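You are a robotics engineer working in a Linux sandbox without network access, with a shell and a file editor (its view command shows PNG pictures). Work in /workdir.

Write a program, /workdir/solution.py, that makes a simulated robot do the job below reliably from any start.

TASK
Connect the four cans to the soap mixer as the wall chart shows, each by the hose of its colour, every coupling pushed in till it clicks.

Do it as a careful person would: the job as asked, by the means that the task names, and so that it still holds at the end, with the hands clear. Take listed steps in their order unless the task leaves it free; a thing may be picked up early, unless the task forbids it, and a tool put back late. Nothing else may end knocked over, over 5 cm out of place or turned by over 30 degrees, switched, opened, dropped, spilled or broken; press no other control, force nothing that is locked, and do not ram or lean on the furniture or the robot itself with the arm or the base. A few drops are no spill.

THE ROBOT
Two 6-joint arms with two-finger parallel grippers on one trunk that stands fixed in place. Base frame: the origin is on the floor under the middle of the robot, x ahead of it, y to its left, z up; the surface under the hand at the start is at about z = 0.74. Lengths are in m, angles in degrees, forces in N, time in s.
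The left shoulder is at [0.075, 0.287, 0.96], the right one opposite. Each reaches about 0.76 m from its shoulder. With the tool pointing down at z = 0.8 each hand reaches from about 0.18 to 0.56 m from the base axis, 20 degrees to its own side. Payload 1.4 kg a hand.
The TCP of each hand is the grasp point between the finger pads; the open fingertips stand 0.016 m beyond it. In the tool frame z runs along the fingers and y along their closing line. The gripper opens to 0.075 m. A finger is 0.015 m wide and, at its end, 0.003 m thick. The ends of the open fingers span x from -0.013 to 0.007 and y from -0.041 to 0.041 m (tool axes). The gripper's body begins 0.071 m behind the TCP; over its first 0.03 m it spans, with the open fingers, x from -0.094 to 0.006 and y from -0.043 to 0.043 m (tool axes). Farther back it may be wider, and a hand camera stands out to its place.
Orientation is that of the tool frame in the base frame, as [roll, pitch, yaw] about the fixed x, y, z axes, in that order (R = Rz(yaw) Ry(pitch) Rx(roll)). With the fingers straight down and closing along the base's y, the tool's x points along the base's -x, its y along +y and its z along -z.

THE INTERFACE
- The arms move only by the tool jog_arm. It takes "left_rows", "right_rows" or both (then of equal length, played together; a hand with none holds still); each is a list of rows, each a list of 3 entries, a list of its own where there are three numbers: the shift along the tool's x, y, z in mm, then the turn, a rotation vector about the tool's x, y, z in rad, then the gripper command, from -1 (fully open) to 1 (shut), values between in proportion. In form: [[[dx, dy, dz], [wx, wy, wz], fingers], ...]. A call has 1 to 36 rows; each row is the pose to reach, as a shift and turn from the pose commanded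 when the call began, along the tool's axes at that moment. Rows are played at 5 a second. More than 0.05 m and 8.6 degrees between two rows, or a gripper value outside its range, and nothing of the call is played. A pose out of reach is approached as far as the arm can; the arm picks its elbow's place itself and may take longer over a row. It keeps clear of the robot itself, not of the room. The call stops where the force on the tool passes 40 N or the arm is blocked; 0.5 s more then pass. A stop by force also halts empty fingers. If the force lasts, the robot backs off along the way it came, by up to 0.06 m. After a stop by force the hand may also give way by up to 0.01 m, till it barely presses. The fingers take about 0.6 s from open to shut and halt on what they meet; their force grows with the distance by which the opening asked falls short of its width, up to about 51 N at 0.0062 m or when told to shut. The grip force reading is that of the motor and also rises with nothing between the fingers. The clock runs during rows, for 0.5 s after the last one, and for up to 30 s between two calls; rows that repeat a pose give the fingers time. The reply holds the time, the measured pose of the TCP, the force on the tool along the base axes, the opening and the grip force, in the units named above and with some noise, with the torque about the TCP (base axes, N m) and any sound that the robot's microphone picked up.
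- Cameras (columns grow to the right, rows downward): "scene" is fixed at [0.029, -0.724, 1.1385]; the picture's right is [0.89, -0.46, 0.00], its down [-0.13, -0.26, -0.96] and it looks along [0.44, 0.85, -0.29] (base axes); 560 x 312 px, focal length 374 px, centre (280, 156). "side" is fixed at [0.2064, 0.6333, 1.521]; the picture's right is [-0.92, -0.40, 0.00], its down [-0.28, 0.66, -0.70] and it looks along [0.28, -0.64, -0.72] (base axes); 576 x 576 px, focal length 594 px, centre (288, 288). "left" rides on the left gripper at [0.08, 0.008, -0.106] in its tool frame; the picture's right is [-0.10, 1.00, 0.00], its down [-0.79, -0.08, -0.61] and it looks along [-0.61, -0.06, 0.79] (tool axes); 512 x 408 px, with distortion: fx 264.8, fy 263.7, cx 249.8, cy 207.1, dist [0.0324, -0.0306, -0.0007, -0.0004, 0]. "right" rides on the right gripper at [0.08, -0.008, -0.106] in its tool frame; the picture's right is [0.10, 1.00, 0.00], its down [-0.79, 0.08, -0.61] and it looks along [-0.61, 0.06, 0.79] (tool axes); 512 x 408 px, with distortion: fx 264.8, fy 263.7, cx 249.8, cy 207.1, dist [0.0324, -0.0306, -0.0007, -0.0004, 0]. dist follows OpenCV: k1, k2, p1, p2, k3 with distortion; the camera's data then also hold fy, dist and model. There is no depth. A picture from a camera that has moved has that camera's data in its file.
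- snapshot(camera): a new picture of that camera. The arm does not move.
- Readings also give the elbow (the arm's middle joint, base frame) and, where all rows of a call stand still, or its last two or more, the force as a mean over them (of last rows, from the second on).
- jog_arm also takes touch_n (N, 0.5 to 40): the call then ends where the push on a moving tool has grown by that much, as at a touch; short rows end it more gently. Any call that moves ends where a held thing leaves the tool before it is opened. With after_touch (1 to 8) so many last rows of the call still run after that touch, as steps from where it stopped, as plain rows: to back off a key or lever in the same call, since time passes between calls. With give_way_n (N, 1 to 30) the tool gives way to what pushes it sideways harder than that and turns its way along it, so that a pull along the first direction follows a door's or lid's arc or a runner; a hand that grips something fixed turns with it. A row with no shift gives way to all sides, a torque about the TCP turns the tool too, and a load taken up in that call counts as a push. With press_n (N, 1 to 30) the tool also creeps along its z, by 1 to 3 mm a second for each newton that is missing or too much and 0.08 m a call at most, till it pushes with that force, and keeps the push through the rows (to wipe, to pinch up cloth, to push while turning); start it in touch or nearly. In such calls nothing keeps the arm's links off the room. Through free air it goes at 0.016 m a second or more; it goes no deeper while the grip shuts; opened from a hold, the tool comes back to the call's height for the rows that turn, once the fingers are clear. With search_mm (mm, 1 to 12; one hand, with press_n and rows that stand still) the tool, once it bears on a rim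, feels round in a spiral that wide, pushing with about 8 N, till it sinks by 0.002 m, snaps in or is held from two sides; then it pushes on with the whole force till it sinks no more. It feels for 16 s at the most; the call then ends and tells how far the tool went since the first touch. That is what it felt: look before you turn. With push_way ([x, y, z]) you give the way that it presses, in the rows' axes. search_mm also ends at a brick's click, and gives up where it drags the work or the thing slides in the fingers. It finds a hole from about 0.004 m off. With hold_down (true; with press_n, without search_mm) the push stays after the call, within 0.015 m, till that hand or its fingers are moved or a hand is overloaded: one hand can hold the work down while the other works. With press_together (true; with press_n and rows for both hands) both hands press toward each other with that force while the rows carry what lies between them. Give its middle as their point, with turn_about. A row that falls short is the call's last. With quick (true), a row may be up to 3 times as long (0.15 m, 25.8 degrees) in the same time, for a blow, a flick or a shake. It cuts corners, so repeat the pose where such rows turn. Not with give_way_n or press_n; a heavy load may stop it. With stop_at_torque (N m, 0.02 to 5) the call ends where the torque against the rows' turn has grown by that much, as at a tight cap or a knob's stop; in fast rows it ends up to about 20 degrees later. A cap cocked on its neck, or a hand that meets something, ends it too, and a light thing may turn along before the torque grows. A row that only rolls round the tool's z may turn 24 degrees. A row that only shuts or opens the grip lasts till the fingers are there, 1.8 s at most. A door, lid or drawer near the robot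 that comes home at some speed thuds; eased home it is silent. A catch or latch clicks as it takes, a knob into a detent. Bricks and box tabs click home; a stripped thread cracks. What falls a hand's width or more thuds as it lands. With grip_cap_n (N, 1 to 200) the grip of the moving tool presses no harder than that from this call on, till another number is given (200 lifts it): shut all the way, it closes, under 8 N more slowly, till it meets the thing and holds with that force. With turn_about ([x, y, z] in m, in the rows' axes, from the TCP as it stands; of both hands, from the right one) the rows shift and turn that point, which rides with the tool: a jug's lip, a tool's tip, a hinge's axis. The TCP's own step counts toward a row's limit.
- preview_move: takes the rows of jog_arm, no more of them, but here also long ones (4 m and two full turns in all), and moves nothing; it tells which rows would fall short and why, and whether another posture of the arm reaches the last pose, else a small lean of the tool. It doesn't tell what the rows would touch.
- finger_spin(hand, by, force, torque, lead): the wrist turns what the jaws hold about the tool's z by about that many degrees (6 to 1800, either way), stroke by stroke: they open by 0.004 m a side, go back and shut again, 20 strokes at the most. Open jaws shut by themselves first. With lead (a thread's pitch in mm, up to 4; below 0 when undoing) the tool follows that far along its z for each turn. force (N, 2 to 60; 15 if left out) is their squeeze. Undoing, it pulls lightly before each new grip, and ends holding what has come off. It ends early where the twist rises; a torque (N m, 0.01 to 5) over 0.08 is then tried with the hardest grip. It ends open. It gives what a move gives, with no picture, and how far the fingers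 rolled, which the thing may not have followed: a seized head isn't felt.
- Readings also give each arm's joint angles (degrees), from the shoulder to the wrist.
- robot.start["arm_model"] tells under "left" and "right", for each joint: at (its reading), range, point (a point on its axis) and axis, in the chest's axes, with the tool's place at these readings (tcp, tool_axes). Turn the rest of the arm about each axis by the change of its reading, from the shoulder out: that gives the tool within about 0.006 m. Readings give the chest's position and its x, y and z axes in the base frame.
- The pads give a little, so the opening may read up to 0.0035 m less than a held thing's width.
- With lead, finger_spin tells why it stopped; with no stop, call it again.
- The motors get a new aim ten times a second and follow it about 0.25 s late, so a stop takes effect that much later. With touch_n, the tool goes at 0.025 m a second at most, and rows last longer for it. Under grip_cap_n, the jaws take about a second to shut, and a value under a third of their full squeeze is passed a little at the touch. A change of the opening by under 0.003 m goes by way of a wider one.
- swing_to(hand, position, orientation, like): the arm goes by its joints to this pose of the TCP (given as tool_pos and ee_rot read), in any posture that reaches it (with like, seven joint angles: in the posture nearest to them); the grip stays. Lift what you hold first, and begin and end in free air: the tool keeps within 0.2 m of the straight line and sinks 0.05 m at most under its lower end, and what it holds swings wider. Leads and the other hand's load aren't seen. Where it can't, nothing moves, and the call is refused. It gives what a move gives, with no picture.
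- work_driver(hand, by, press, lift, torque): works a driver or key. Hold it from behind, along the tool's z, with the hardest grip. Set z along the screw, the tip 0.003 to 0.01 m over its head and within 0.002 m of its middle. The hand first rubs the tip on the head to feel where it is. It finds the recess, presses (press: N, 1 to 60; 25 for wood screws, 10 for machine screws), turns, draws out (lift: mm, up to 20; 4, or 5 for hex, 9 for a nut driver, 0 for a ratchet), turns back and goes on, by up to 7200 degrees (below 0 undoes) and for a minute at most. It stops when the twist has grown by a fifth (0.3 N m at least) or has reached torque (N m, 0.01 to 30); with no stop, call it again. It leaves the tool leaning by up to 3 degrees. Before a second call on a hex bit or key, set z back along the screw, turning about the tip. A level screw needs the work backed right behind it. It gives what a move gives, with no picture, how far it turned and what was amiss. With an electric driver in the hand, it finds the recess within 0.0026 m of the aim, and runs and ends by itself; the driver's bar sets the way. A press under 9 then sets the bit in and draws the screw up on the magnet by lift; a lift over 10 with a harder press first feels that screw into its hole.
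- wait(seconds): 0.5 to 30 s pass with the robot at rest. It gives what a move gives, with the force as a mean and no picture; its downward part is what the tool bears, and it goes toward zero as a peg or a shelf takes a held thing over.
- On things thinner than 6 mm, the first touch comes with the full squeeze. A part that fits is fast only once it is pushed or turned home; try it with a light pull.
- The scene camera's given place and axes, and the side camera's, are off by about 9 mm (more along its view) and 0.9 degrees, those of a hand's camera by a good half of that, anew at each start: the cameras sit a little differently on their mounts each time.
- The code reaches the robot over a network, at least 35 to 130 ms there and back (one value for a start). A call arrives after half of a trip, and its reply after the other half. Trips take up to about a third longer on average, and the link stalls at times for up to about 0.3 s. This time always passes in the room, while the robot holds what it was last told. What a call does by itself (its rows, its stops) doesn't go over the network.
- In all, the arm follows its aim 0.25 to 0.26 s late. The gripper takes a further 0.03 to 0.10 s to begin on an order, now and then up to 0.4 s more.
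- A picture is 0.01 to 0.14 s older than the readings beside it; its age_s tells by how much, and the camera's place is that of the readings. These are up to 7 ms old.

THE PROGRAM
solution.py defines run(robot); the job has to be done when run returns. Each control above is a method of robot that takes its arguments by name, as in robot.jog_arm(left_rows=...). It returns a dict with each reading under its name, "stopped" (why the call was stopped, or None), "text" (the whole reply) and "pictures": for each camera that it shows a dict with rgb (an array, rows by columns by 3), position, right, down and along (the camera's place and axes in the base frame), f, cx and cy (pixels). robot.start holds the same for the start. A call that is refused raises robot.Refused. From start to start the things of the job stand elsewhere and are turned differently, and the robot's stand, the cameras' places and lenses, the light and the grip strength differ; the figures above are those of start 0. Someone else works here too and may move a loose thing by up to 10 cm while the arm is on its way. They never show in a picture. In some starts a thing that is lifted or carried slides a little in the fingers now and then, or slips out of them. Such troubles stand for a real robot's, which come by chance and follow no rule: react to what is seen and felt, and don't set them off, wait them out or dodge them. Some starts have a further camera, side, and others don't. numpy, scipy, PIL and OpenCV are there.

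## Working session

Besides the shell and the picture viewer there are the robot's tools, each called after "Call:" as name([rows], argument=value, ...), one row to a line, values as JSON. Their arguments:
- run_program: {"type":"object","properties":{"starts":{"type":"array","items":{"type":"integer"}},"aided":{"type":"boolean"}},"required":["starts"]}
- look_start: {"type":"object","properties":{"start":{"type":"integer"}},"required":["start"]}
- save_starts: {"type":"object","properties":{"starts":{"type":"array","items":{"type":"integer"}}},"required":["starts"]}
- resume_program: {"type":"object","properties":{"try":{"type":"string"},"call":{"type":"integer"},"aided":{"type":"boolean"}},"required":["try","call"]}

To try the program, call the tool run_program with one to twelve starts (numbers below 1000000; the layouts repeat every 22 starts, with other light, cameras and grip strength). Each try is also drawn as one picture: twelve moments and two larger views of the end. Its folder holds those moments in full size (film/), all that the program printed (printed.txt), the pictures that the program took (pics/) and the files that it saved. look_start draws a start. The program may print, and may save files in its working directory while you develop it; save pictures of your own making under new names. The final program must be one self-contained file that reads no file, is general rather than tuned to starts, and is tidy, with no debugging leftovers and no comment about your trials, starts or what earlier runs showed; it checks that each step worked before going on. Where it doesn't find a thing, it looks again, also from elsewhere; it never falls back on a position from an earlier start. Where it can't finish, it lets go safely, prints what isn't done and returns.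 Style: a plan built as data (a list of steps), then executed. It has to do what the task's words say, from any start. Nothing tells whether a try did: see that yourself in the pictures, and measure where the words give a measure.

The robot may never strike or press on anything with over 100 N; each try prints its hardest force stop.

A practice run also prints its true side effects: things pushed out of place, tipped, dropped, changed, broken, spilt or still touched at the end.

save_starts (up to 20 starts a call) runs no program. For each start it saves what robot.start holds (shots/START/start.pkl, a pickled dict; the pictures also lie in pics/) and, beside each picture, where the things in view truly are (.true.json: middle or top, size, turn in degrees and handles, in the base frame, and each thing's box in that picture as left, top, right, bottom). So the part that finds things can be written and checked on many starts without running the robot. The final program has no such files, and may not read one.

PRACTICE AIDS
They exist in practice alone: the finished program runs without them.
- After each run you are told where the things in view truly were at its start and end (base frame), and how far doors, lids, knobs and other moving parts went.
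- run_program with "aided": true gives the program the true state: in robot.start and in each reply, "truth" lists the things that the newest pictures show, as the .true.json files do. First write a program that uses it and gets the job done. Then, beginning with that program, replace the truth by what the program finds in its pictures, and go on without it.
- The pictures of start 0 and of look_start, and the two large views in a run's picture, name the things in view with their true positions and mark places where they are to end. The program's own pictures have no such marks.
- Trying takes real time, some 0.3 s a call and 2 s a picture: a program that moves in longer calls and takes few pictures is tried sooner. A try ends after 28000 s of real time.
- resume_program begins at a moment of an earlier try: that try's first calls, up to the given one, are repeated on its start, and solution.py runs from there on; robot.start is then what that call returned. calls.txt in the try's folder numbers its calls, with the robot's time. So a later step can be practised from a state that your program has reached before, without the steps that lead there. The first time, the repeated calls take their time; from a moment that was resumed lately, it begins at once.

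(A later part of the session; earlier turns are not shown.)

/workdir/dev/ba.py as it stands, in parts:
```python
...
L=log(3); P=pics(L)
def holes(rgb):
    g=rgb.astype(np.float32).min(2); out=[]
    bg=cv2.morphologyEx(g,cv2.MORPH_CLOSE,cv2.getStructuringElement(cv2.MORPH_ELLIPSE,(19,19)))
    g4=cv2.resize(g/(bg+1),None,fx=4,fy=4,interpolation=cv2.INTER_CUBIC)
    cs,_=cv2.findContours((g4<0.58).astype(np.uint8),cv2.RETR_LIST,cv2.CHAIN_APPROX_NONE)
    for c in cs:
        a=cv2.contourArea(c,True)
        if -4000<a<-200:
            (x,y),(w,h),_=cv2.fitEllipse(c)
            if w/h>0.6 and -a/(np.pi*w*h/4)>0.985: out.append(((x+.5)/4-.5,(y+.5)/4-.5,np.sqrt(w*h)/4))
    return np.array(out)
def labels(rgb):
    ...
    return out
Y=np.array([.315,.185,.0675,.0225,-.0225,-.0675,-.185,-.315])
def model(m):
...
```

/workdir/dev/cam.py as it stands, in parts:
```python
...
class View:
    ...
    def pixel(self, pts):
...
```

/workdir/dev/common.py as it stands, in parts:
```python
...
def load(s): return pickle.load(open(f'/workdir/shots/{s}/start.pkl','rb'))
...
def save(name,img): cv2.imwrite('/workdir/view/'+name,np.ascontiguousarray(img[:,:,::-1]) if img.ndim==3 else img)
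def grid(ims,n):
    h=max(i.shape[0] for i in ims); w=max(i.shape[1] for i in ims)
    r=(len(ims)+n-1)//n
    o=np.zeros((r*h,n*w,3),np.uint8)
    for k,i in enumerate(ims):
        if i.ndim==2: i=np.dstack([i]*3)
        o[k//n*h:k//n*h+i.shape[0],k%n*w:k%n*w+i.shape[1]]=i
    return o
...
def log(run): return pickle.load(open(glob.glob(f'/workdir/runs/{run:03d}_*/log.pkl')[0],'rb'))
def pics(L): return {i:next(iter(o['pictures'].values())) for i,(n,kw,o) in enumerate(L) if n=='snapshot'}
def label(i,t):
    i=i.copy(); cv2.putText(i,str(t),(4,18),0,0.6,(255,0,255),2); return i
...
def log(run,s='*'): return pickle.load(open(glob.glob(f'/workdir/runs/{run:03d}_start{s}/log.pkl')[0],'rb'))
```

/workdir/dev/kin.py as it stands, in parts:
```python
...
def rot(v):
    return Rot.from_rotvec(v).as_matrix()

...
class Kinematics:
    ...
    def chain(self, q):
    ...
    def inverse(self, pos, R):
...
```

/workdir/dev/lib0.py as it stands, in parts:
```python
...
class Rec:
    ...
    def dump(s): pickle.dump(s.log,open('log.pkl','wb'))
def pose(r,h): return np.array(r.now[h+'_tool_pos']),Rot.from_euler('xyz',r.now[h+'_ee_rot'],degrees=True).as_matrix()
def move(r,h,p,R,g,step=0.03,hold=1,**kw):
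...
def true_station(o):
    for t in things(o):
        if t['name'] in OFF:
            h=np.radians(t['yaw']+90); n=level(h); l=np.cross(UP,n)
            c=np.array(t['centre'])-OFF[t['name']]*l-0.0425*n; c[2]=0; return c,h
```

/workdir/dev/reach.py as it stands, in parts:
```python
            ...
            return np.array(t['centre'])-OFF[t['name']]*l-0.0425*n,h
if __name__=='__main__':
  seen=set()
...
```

View /workdir/view/a.png

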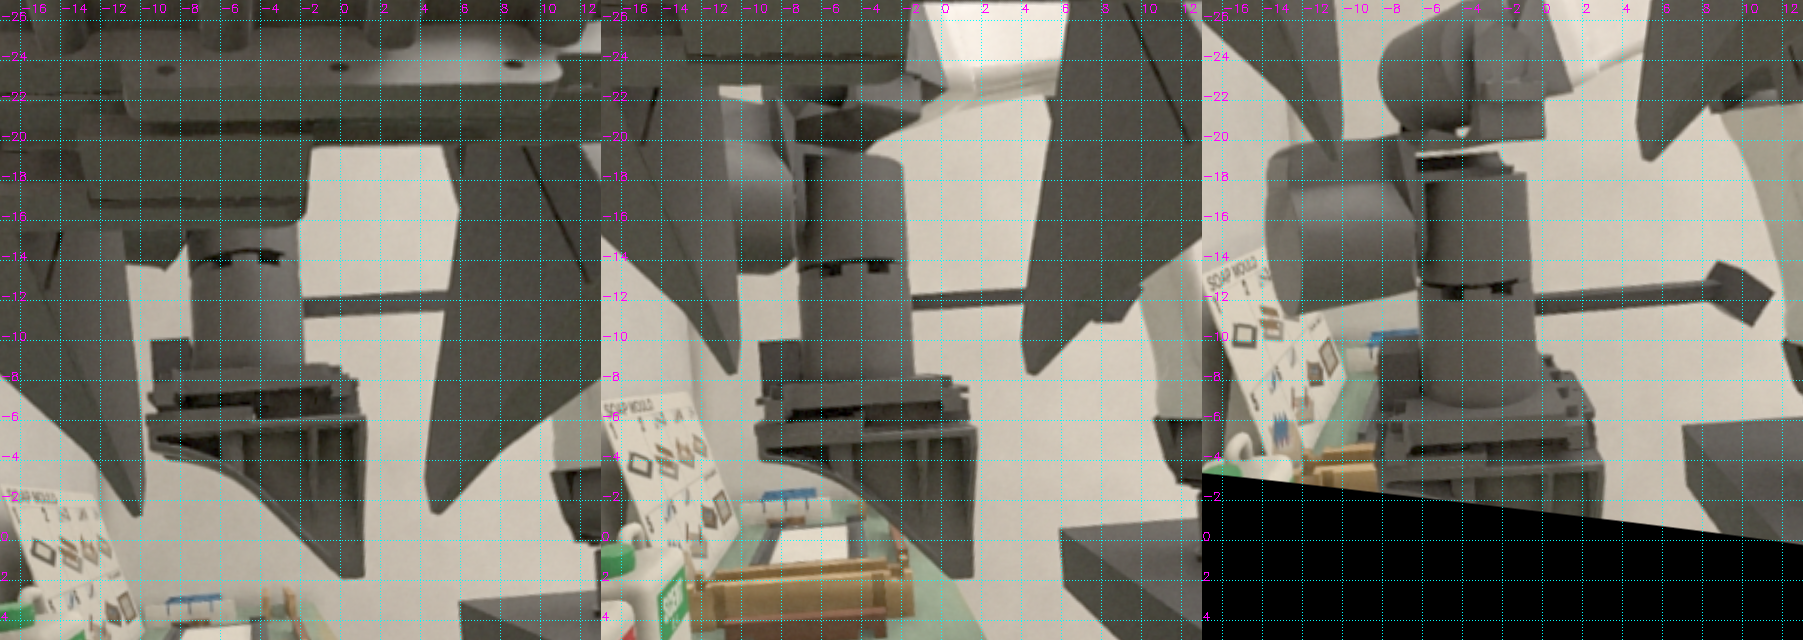

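View /workdir/view/b.png

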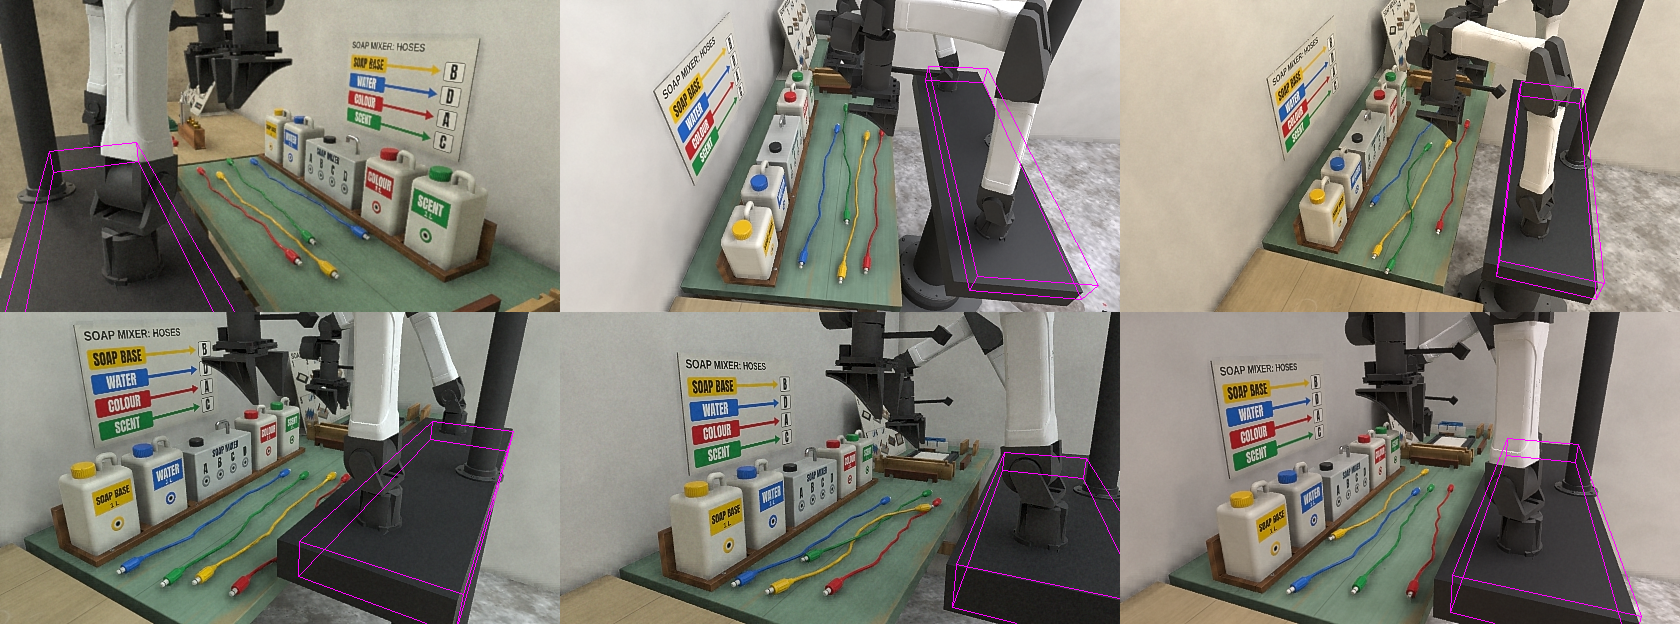

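```bash
cd /workdir/dev; cat > ba2.py <<'E'
from common import *; from cam import *
from scipy.optimize import least_squares
src=open('ba.py').read(); exec(src[src.index('def holes'):src.index('Y=np.array')])
exec(open('lib0.py').read())
Y=np.array([.315,.185,.075,.025,-.025,-.075,-.185,-.315])
def nominal(h):
    s=1 if h=='left' else -1
    return np.array([.08,.008*s,-.1063]),Rot.from_matrix(np.array([[-.097*s,.9953,0],[-.787,-.077*s,-.612],[-.6095,-.0595*s,.7905]]).T).as_matrix()
def tips(rgb,guess):
    out=[]
    for g in guess:
        x0,y0=int(g[0])-30,int(g[1])-30
        im=cv2.resize(rgb[y0:y0+70,x0:x0+60].astype(np.float32).max(2),None,fx=8,fy=8,interpolation=cv2.INTER_LINEAR)
        t=(np.percentile(im,2)+np.percentile(im,80))/2
        n,lab,st,_=cv2.connectedComponentsWithStats((im<t).astype(np.uint8)); k=1+st[1:,4].argmax()
        ys,xs=np.nonzero(lab==k); top=ys.min(); m=ys<top+12
        out.append([x0+(xs[m].mean()+.5)/8-.5,y0+top/8-.5])
    return np.array(out)
def mount(pic,h,w):
    v=View(pic); p0,R0=nominal(h); T=np.array([[.007,s*(w/2+.0015),.016] for s in(-1,1)])
    v.pos,v.R=p0,R0; px=tips(v.rgb,v.pixel(T))
    def res(e):
        v.pos,v.R=p0+e[:3],rot(e[3:])@R0
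        return np.r_[(v.pixel(T)-px).ravel()/.3,e[:3]/.003,e[3:]/.005]
    e=least_squares(res,np.zeros(6)).x
    return p0+e[:3],rot(e[3:])@R0,e
if __name__=='__main__':
  rows=[]
  for s in (0,1,3,4,5,11):
    L=log(4,s); P=pics(L); c,hd=true_station(L[0][2]); c[:2]=np.round(c[:2]/.005)*.005
    M={('p',k):c+[0,Y[k],.795] for k in range(8)}
    for k in (0,1,6,7):
        for j,(a,b) in enumerate(((1,.0324),(-1,.0324),(1,.0776),(-1,.0776))): M[('l',k,j)]=M['p',k]+[0,a*.0395,b]
    for h in ('left','right'):
        ids=[i for i in P if L[i][1]['camera']==h]; mp,mR,e=mount(P[ids[0]],h,.075); print(s,h,'mount',np.round(e*1000,1))
        for i in ids[1:]:
            d=L[i-1][2]; p=np.array(d[h+'_tool_pos']); R=Rot.from_euler('xyz',d[h+'_ee_rot'],degrees=True).as_matrix()
            v=View(P[i]); hs=holes(v.rgb)
            if len(hs)<1: continue
            def setv(e): Rt=rot(e[3:])@R; v.pos=p+e[:3]+Rt@mp; v.R=Rt@mR
            setv(np.zeros(6)); pp=v.pixel([M['p',k] for k in range(8)]); D=(hs[None,:,:2]-pp[:,None]); best=(0,None)
            for sh in D.reshape(-1,2):
                if np.linalg.norm(sh)<45:
                    sc=np.exp(-(np.linalg.norm(D-sh,axis=2).min(1)/10)**2).sum()-np.linalg.norm(sh)/100
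                    if sc>best[0]: best=(sc,sh)
            if best[1] is None: continue
            E=np.linalg.norm(D-best[1],axis=2); o=[(('p',k),hs[E[k].argmin(),:2]) for k in range(8) if E[k].min()<16]
            for k,q in labels(v.rgb):
                dd=[np.linalg.norm(v.pixel(M['l',k,j])+best[1]-q) for j in range(4)]
                if min(dd)<16: o.append((('l',k,int(np.argmin(dd))),q))
            if sum(x[0][0]=='l' for x in o)<4 or len(o)<6: continue
            X=np.array([M[x[0]] for x in o]); U=np.array([x[1] for x in o])
            def res(e): setv(e); return (v.pixel(X)-U).ravel()
            r=least_squares(res,np.zeros(6),loss='soft_l1',f_scale=.3); e=r.x
            K=Kinematics(L[0][2],h); q=K.inverse(p,R); dq=K.inverse(p+e[:3],rot(e[3:])@R)-q
            if s in(0,1,3): print('  ',i,len(o),'%.2f'%np.abs(r.fun).max(),np.round(e[:3]*1000,1),np.round(np.degrees(e[3:]),1),'q',np.round(np.degrees(q)),'dq',np.round(np.degrees(dq),1))
            if np.abs(r.fun).max()<1: rows.append((s,h,q,dq,e,p,R))
        a=np.degrees([r[3] for r in rows if r[:2]==(s,h)]); print('    mean',np.round(a.mean(0),1),'sd',np.round(a.std(0),1))
  pickle.dump(rows,open('err.pkl','wb'))
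E
python3 ba2.py
```

```text
0 left mount [-0.4  3.3 -2.9 -0.2 -0.7 -2.2]
   6 15 0.23 [-2.  -2.7 12.3] [ 0.7 -4.4  0.4] q [ 16. -14. 111.  46.  94.   5.] dq [ 2.1 -3.4  1.5 -2.1  3.1  0.8]
   8 8 0.26 [-3.5  0.4 11.1] [ 1.5 -4.6  0.6] q [  4.   6. 134.   3.  77. -15.] dq [ 1.1 -4.6  4.3 -4.2  2.6  0.1]
   10 8 0.24 [-5.3 -6.3 10.2] [ 0.  -4.7  0.2] q [ 32.  18. 117.  20. 122.  49.] dq [ 2.5 -3.1  3.6 -3.6  3.6  1.4]
   12 6 0.22 [-2.5 -5.7  7.7] [ 0.7 -4.9 -0.7] q [ 24.  18. 108.  45. 119.  72.] dq [ 2.3 -3.7  4.  -3.9  2.9  1.2]
   14 6 0.25 [-1.   3.3  7. ] [ 2.3 -3.8 -0.2] q [ -5.   9. 119.  34.  66. -51.] dq [ 0.4 -3.9  3.3 -3.2  1.9 -0.5]
   16 6 0.22 [-3.6  2.4 15.2] [ 1.8 -3.   0.6] q [ -2.  20. 131. -11.  89.  -2.] dq [ 0.5 -4.   3.1 -2.1  2.  -0.3]
   18 9 0.13 [-4.8 -2.4 13.1] [ 0.6 -4.5  0.6] q [ 20.  24. 124.  -7. 102.  15.] dq [ 1.7 -3.5  4.5 -4.9  3.1  0.4]
   22 15 0.30 [-4.1 -8.2  7.4] [-0.5 -4.5  0.1] q [ 40.  21.  93.  43. 110.  37.] dq [ 2.4 -2.6  3.2 -3.8  3.4  1.2]
    mean [ 1.6 -3.6  3.4 -3.5  2.8  0.5] sd [0.8 0.6 0.9 0.9 0.6 0.7]
0 right mount [ 0.1  0.5 -2.9 -0.3 -0.6 -0.1]
   37 15 0.50 [-0.2 -0.6  2.8] [-1.   0.2 -0.5] q [ 16. -13. 111.  47.  94.   5.] dq [ 0.6  0.4 -1.1  1.2  1.3  0.4]
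   39 8 0.43 [-1.5 -1.4  0.2] [-0.7  0.4 -0.7] q [  3.   6. 134.   4.  76. -17.] dq [ 0.3 -0.3 -0.1  0.7  1.2  0.4]
   41 8 0.41 [-0.6 -0.5  2. ] [-1.3 -1.2 -0. ] q [ 30.  17. 119.  18. 121.  48.] dq [ 0.8 -0.4  0.6 -0.7  1.9 -0.1]
   43 6 0.59 [0.3 0.7 3.8] [-1.7 -0.6  0.2] q [ 22.  17. 109.  45. 119.  70.] dq [ 0.9  0.  -0.7  1.   1.8  0.5]
   45 6 0.41 [-1.2 -1.5  0. ] [-0.7  1.   0.2] q [ -7.  10. 118.  35.  66. -52.] dq [ 0.1  0.5 -0.9  1.5  0.7 -0.4]
   47 6 1.67 [-3.   0.4  0.7] [-0.5  0.7 -1.3] q [ -3.  20. 130. -11.  87.  -3.] dq [ 0.6 -0.5  0.1  1.1  1.7  1.1]
   49 9 1.63 [-1.3  0.1  0.8] [-0.9 -0.4 -0.4] q [ 18.  24. 125.  -7. 101.  14.] dq [ 0.6 -0.3  0.4 -0.2  1.4  0.1]
   53 11 0.17 [ 1.2 -2.8  1. ] [-1.4 -0.9 -0.4] q [ 39.  20.  94.  42. 109.  35.] dq [ 0.3  0.  -0.1  0.2  1.8 -0.1]
    mean [ 0.5  0.1 -0.4  0.7  1.5  0.1] sd [0.3 0.3 0.6 0.7 0.4 0.3]
1 left mount [-2.   3.8 -2.6 -1.  -1.2 -1.4]
   6 11 0.32 [-3.3 -2.2  6.7] [-2.2 -1.2  1.4] q [ 16. -13. 111.  46.  94.   5.] dq [-0.  -1.9  0.6 -0.4 -0.6  2.2]
   8 8 0.17 [-3.   2.7  6.9] [-0.8 -1.4  1.9] q [-27.   3. 135.  15.  60. -44.] dq [-1.3 -2.1  1.2 -0.6 -1.   1.4]
   10 8 0.22 [-2.1 -1.   7.1] [-2.5 -2.   1.3] q [  8.  -4. 143.   5. 110.  26.] dq [-0.7 -2.9  1.2 -0.  -1.4  1.9]
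   12 6 0.46 [ 0.8 -2.6  4.6] [-1.6 -3.   2.4] q [ -2.  -2. 131.  29. 112.  44.] dq [-0.2 -2.2  1.4 -1.  -0.8  2.9]
   14 6 0.13 [-2.1  4.   4.2] [ 0.1 -1.6  2.3] q [-34.  13. 113.  50.  61. -82.] dq [-1.2 -1.9  1.6 -1.7 -0.7  1.3]
   16 6 0.21 [-3.3  2.5  9.7] [-1.2 -1.   2.1] q [-30.  19. 131.  -6.  71. -24.] dq [-1.  -2.1  0.7  0.5 -0.6  1.9]
   18 9 0.54 [-2.4  0.2  9.7] [-1.9 -0.6  1.5] q [ -6.  13. 142. -14.  86.  -5.] dq [-0.8 -2.5  0.4  1.6 -1.1  1.8]
   22 11 0.22 [-2.8 -1.7  5.1] [-2.3 -1.3  2. ] q [ 23.  -6. 123.  35. 102.  20.] dq [-0.1 -2.2  1.3 -0.6 -0.6  2.5]
    mean [-0.7 -2.2  1.  -0.3 -0.8  2. ] sd [0.5 0.3 0.4 0.9 0.3 0.5]
1 right mount [-0.9 -2.4  3.3 -3.   0.4  7.3]
   37 11 0.71 [-2.7 -0.   3. ] [-2. -1. -1.] q [ 16. -14. 112.  47.  94.   5.] dq [ 1.9 -0.8  0.2  0.3  3.5  1. ]
   39 8 0.68 [-1.2 -1.4  1.4] [-1.7 -1.8 -1.1] q [ 34.   6. 134.   0.  95.   7.] dq [ 1.5 -0.6  0.8 -0.6  3.6  0.5]
   41 8 0.48 [-0.3  1.5  2.3] [-1.8 -3.4 -0. ] q [ 53.  33.  93.  44. 129.  74.] dq [ 1.6  0.2  0.4 -0.4  4.   1.2]
   43 6 0.15 [2.  3.1 2.4] [-2.1 -2.6  0.6] q [ 47.  29.  91.  64. 121.  97.] dq [ 1.5  0.7 -0.9  0.7  3.3  1.4]
   45 6 0.64 [ 0.8 -3.4  0.2] [-1.9 -1.3 -0. ] q [ 23.   1. 129.  22.  77. -23.] dq [ 0.7 -0.5  0.5 -0.3  2.4 -0.5]
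   49 9 0.18 [-1.4  0.3  2.5] [-1.8 -2.5 -0.7] q [ 43.  30. 114.   4. 116.  36.] dq [ 1.5 -0.2  0.7 -1.   3.7  0.3]
   53 15 0.54 [-0.1  1.4  0.4] [-1.8 -2.7 -0.4] q [ 58.  42.  61.  61. 116.  54.] dq [ 1.3  0.8 -0.9  0.6  3.6  0.8]
    mean [ 1.4 -0.1  0.1 -0.1  3.4  0.7] sd [0.3 0.6 0.7 0.6 0.5 0.6]
3 left mount [  2.1  -7.9  -9.7  22.7  -1.3 -32.8]
   6 13 0.26 [  3.5   1.9 -10. ] [-0.8  3.8  0.9] q [ 16. -14. 111.  47.  94.   5.] dq [-1.6  3.5 -1.8  1.8 -1.9  0.4]
   8 7 0.62 [  3.7  -0.5 -10.2] [-1.5  2.7  0.8] q [  5.  -5. 145.   2.  78. -15.] dq [-0.8  4.  -1.9  0.3 -1.4  1.1]
   10 7 0.34 [  5.8  12.9 -11.6] [-0.3  4.2  0.7] q [ 37.  11. 126.  21. 124.  54.] dq [-3.8  2.6 -1.6  1.1 -3.6 -2.2]
   12 6 1.21 [-1.4 12.4 -7. ] [-1.6  4.2  1.1] q [ 28.   9. 119.  46. 120.  77.] dq [-3.8  1.5 -0.7  1.  -3.6 -2.7]
   14 6 0.51 [ 2.3 -4.4 -4.7] [-2.3  2.6  1.5] q [ -7.  -0. 130.  33.  66. -52.] dq [-0.1  2.8 -1.8  0.9 -1.5  2.1]
    mean [-1.6  3.2 -1.8  1.  -2.1  0.3] sd [1.4 0.5 0.1 0.5 0.9 1.6]
3 right mount [  5.    1.8  -8.5 -20.2  -0.   31.7]
   37 14 0.68 [-2.4 -2.5 -4.4] [-3.4  2.4  1. ] q [ 16. -14. 111.  46.  93.   5.] dq [ 1.   2.1 -1.8  2.9  2.1 -1.5]
   39 7 0.61 [-2.7 -2.4 -8.8] [-2.6  1.1  1.1] q [  4.  -5. 145.   2.  77. -16.] dq [ 0.8  1.5  0.1  0.   1.8 -1.8]
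   41 7 0.25 [-0.5 -4.6 -5.5] [-4.2  1.9  0.8] q [ 35.   9. 127.  20. 123.  52.] dq [ 0.5  2.7 -2.1  2.6  2.1 -1.4]
   45 6 0.49 [-1.5 -2.  -3.6] [-1.2  1.4  2.1] q [ -9.  -0. 129.  35.  65. -54.] dq [ 0.2  1.6 -1.2  1.9  0.9 -2.4]
    mean [ 0.6  2.  -1.3  1.9  1.7 -1.8] sd [0.3 0.5 0.9 1.1 0.5 0.4]
4 left mount [ 6.2  2.6 -1.2 -3.6  1.9  4. ]
    mean [-0.7 -2.6  2.2 -2.  -1.7  0.7] sd [0.8 0.3 0.6 0.5 0.6 0.8]
4 right mount [  3.8  -2.9 -10.8   2.4  -0.9  -2.8]
    mean [ 0.3 -1.5  1.3 -0.9  0.1  2.5] sd [0.4 0.4 0.5 0.8 0.3 0.6]
5 left mount [ 6.5  3.8 -2.  -2.8  1.8  1.9]
    mean [ 1.  -3.   1.9 -1.5  1.2 -1.1] sd [0.8 0.6 0.7 0.8 0.4 0.7]
5 right mount [ 0.2  0.4  1.1 -1.5  0.3  2.2]
    mean [ 1.   0.9 -1.   1.4  3.1  1.1] sd [0.4 0.4 0.9 1.5 0.5 0.6]
11 left mount [-4.5 -0.5  8.4 -2.5  0.2  3.8]
    mean [ 0.4  0.7 -1.8  2.8  2.2  2.7] sd [0.2 0.2 0.9 1.5 0.3 0.3]
11 right mount [ 0.3 -0.1  3.3 -0.7  0.8  1.5]
    mean [ 0.4  0.7 -1.   1.4  0.4 -4. ] sd [0.2 0.4 0.7 1.1 0.5 0.4]
```

```bash
cd /workdir/dev; cat > ba3.py <<'E'
from common import *; from cam import *
rows=pickle.load(open('err.pkl','rb'))
for name,sq,st in (('joints',3,0.01),('tool',0.01,3),('both',1.5,2.5)):
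  allr=[]; allq=[]
  for s in (0,1,4,5,11):
    for h in ('left','right'):
        K=Kinematics(load(s),h); A=[];b=[];Js=[]
        for _,_,q,dq,e,p,R in [r for r in rows if r[:2]==(s,h)]:
            p,R,pts,ax=K.chain(q); J=np.c_[np.cross(ax,p-pts),ax].T; Js.append(J)
            A.append(np.c_[J,np.r_[np.zeros((3,3)),R],np.r_[R,np.zeros((3,3))]]); b.append(e)
        W=np.tile([1/.0015]*3+[1/.009]*3,len(A)); A=np.vstack(A); b=np.concatenate(b)
        pr=1/np.r_[np.radians([sq]*6+[st]*3),[.001]*3]
        x=np.linalg.lstsq(np.r_[A*W[:,None],np.diag(pr)],np.r_[b*W,np.zeros(12)])[0]; r=(b-A@x).reshape(-1,6); allr.append(r); allq+=[np.linalg.solve(J,e) for J,e in zip(Js,r)]
        if name=='both': print(s,h,np.round(np.degrees(x[:9]),1),np.round(x[9:]*1000,1))
  r=np.vstack(allr); print(name,r.std(0)*([1000]*3+[57.3]*3),np.degrees(np.std(allq,0)))
E
python3 ba3.py; python3 -c "
from common import *; from cam import *
ims=[]
for s in (0,1,3,4,5,11):
  L=log(4,s); P=pics(L)
  for h in ('left','right'):
    ids=[i for i in P if L[i][1]['camera']==h]; ims.append(P[ids[0]]['rgb'][::-1,::-1][150:])
save('a.png',grid(ims,4))
"
```

```text
joints [0.9994 1.5481 1.9809 0.2644 0.518  0.2978] [0.3477 0.3889 0.702  1.0252 0.4225 0.4361]
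tool [1.3459 2.0909 2.2946 1.2551 1.212  0.3875] [0.4741 0.9192 1.3761 1.9265 1.2134 0.4526]
0 left [ 1.3 -2.6  2.5 -3.3  2.1 -0.4 -0.4 -0.6 -0.8] [ 2.1  0.4 -3.5]
0 right [ 0.5  0.3 -0.6  1.   1.6  0.3 -0.4 -0.4 -0. ] [-0.1  0.2 -0.7]
1 left [-0.7 -1.9  1.2 -1.4 -0.9  1.2  0.   0.5 -0.8] [ 1.6 -0.5 -2. ]
1 right [ 0.9  0.1 -0.2  0.   2.7  0.6  0.2 -0.7 -0.3] [ 0.9  0.4 -1.1]
4 left [-0.7 -1.8  1.2 -1.6 -1.6  0.6  0.2 -0.5 -0.1] [ 2.5 -0.3 -2.7]
4 right [ 0.1 -0.9  0.9 -1.4 -0.4  0.4  0.5 -0.1  1.9] [ 1.5 -0.2 -2.2]
5 left [ 0.6 -2.4  1.7 -2.3  0.4 -0.8 -0.7  0.   0.9] [ 2.   0.3 -2.7]
5 right [ 0.8  0.8 -0.8  1.   2.8  0.9  0.1 -0.2  0.1] [-0.5  0.5 -0.6]
11 left [ 0.5  0.3 -0.5  1.1  2.5  1.7 -0.2  0.8 -0.8] [-0.6 -0.8  0.3]
11 right [ 0.1  0.5 -0.7  1.2  0.1 -1.6  0.1 -0.1 -2.6] [-0.3 -0.4 -0.2]
both [0.9861 1.5531 1.8362 0.2187 0.4868 0.268 ] [0.3213 0.3697 0.7186 1.0048 0.3386 0.4005]
```

View /workdir/view/a.png

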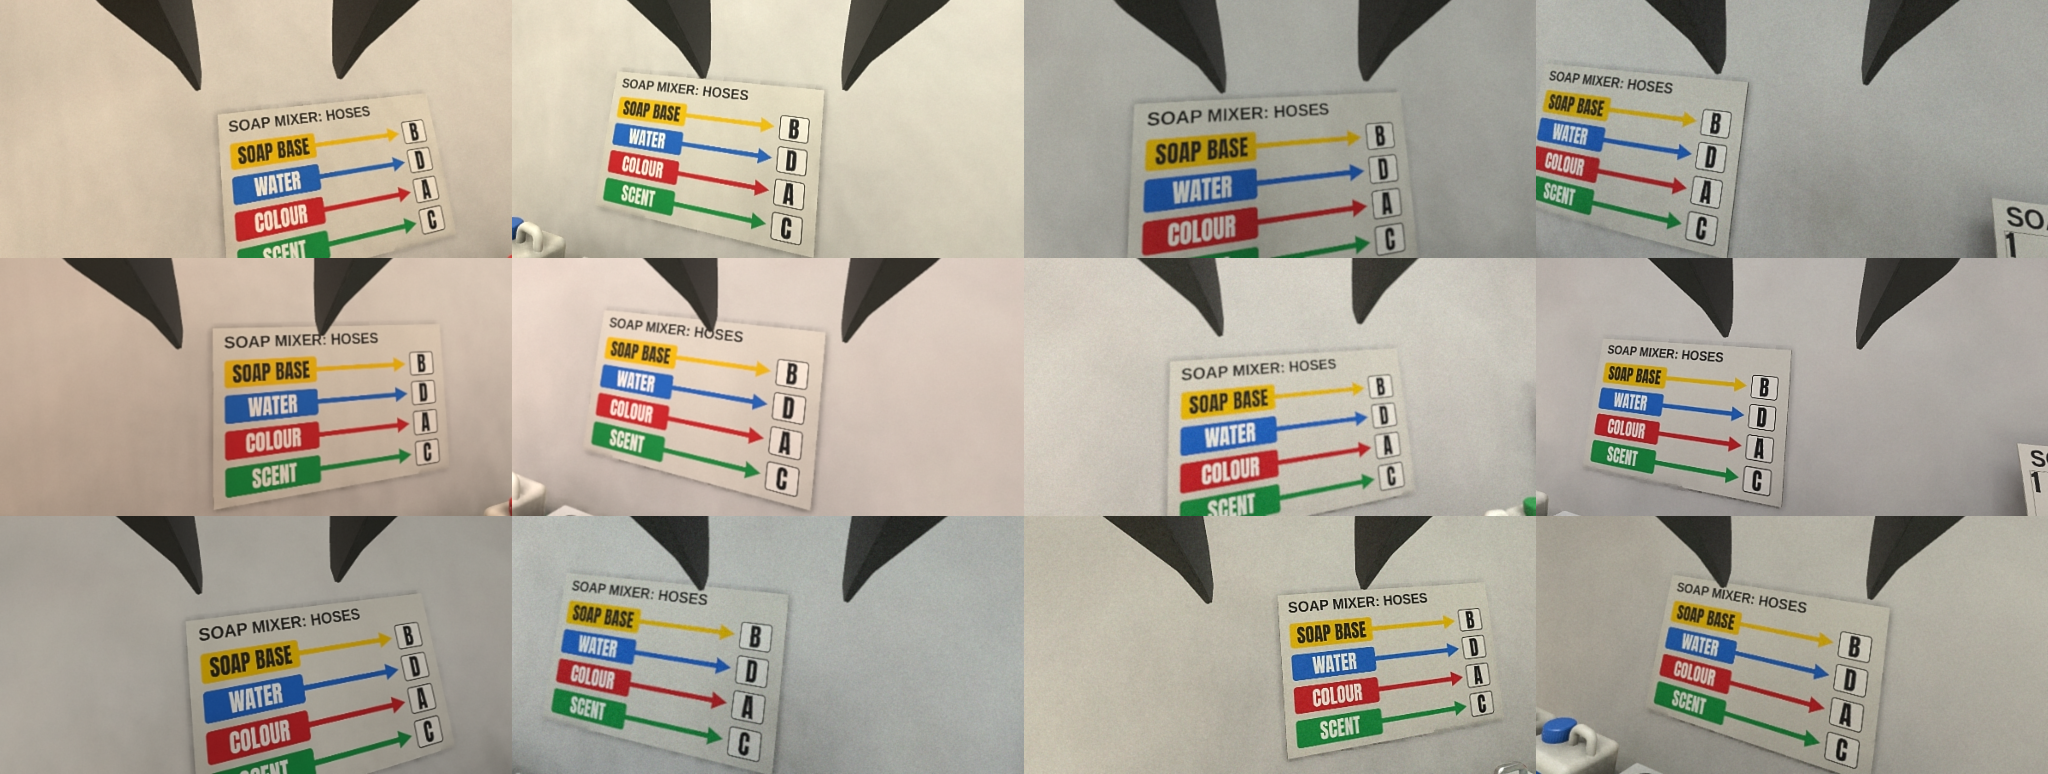

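```bash
cd /workdir/dev; cat > col.py <<'E'
from common import *; from cam import *
ims=[]; st={}
for s in range(40):
  d=load(s)
  for h in ('left','right'):
    rgb=d['pictures'][h]['rgb']; hsv=cv2.cvtColor(cv2.blur(rgb,(3,3)).astype(np.float32)/255,cv2.COLOR_RGB2HSV)
    for t in json.load(open(f'/workdir/shots/{s}/pics/000_{h}.true.json'))['things']:
        if ('coupling' in t['name'] or t['name'] in('yoke','mould side')) and 'box' in t:
            b=t['box']; x,y=(b[0]+b[2])//2,(b[1]+b[3])//2
            if 2<x<510 and 12<y<400:
                st.setdefault(t['name'],[]).append(hsv[y,x])
                if 'coup' in t['name']: st.setdefault('table',[]).append(np.median(hsv[max(0,y-15):y+15,max(0,x-15):x+15].reshape(-1,3),0))
for k,v in st.items():
    v=np.array(v); 
    if k[:3] in('red','yok'): v[:,0]=(v[:,0]+180)%360-180
    print(k,len(v),*[np.round(np.percentile(v[:,i],[1,5,50,95,99]),2) for i in range(3)])
b=sorted(range(40),key=lambda s:load(s)['pictures']['left']['rgb'][:200].mean())
save('a.png',grid([label(load(s)['pictures']['left']['rgb'][:300],s) for s in b[:4]+b[-4:]],4))
E
python3 col.py
```

```text
yellow coupling 109 [42.23 43.83 47.31 55.04 59.  ] [0.47 0.62 0.77 0.91 0.92] [0.72 0.76 0.91 1.   1.  ]
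table 443 [ 46.89  52.85 132.   164.73 297.16] [0.15 0.17 0.22 0.57 0.7 ] [0.35 0.4  0.52 0.69 0.79]
blue coupling 124 [213.59 214.63 216.7  218.52 219.52] [0.16 0.6  0.71 0.78 0.8 ] [0.32 0.58 0.76 0.91 0.99]
red coupling 88 [-5.22 -4.13 -1.68  0.93  1.62] [0.48 0.54 0.67 0.77 0.79] [0.57 0.61 0.8  0.97 1.  ]
green coupling 122 [127.14 132.   138.31 141.56 143.96] [0.34 0.44 0.64 0.73 0.75] [0.44 0.49 0.6  0.75 0.82]
yoke 17 [14.92 15.74 17.14 19.67 21.32] [0.43 0.46 0.54 0.58 0.6 ] [0.33 0.33 0.4  0.47 0.52]
mould side 27 [30.   32.37 35.12 38.91 39.59] [0.4  0.41 0.48 0.55 0.58] [0.28 0.29 0.6  0.76 0.8 ]
```

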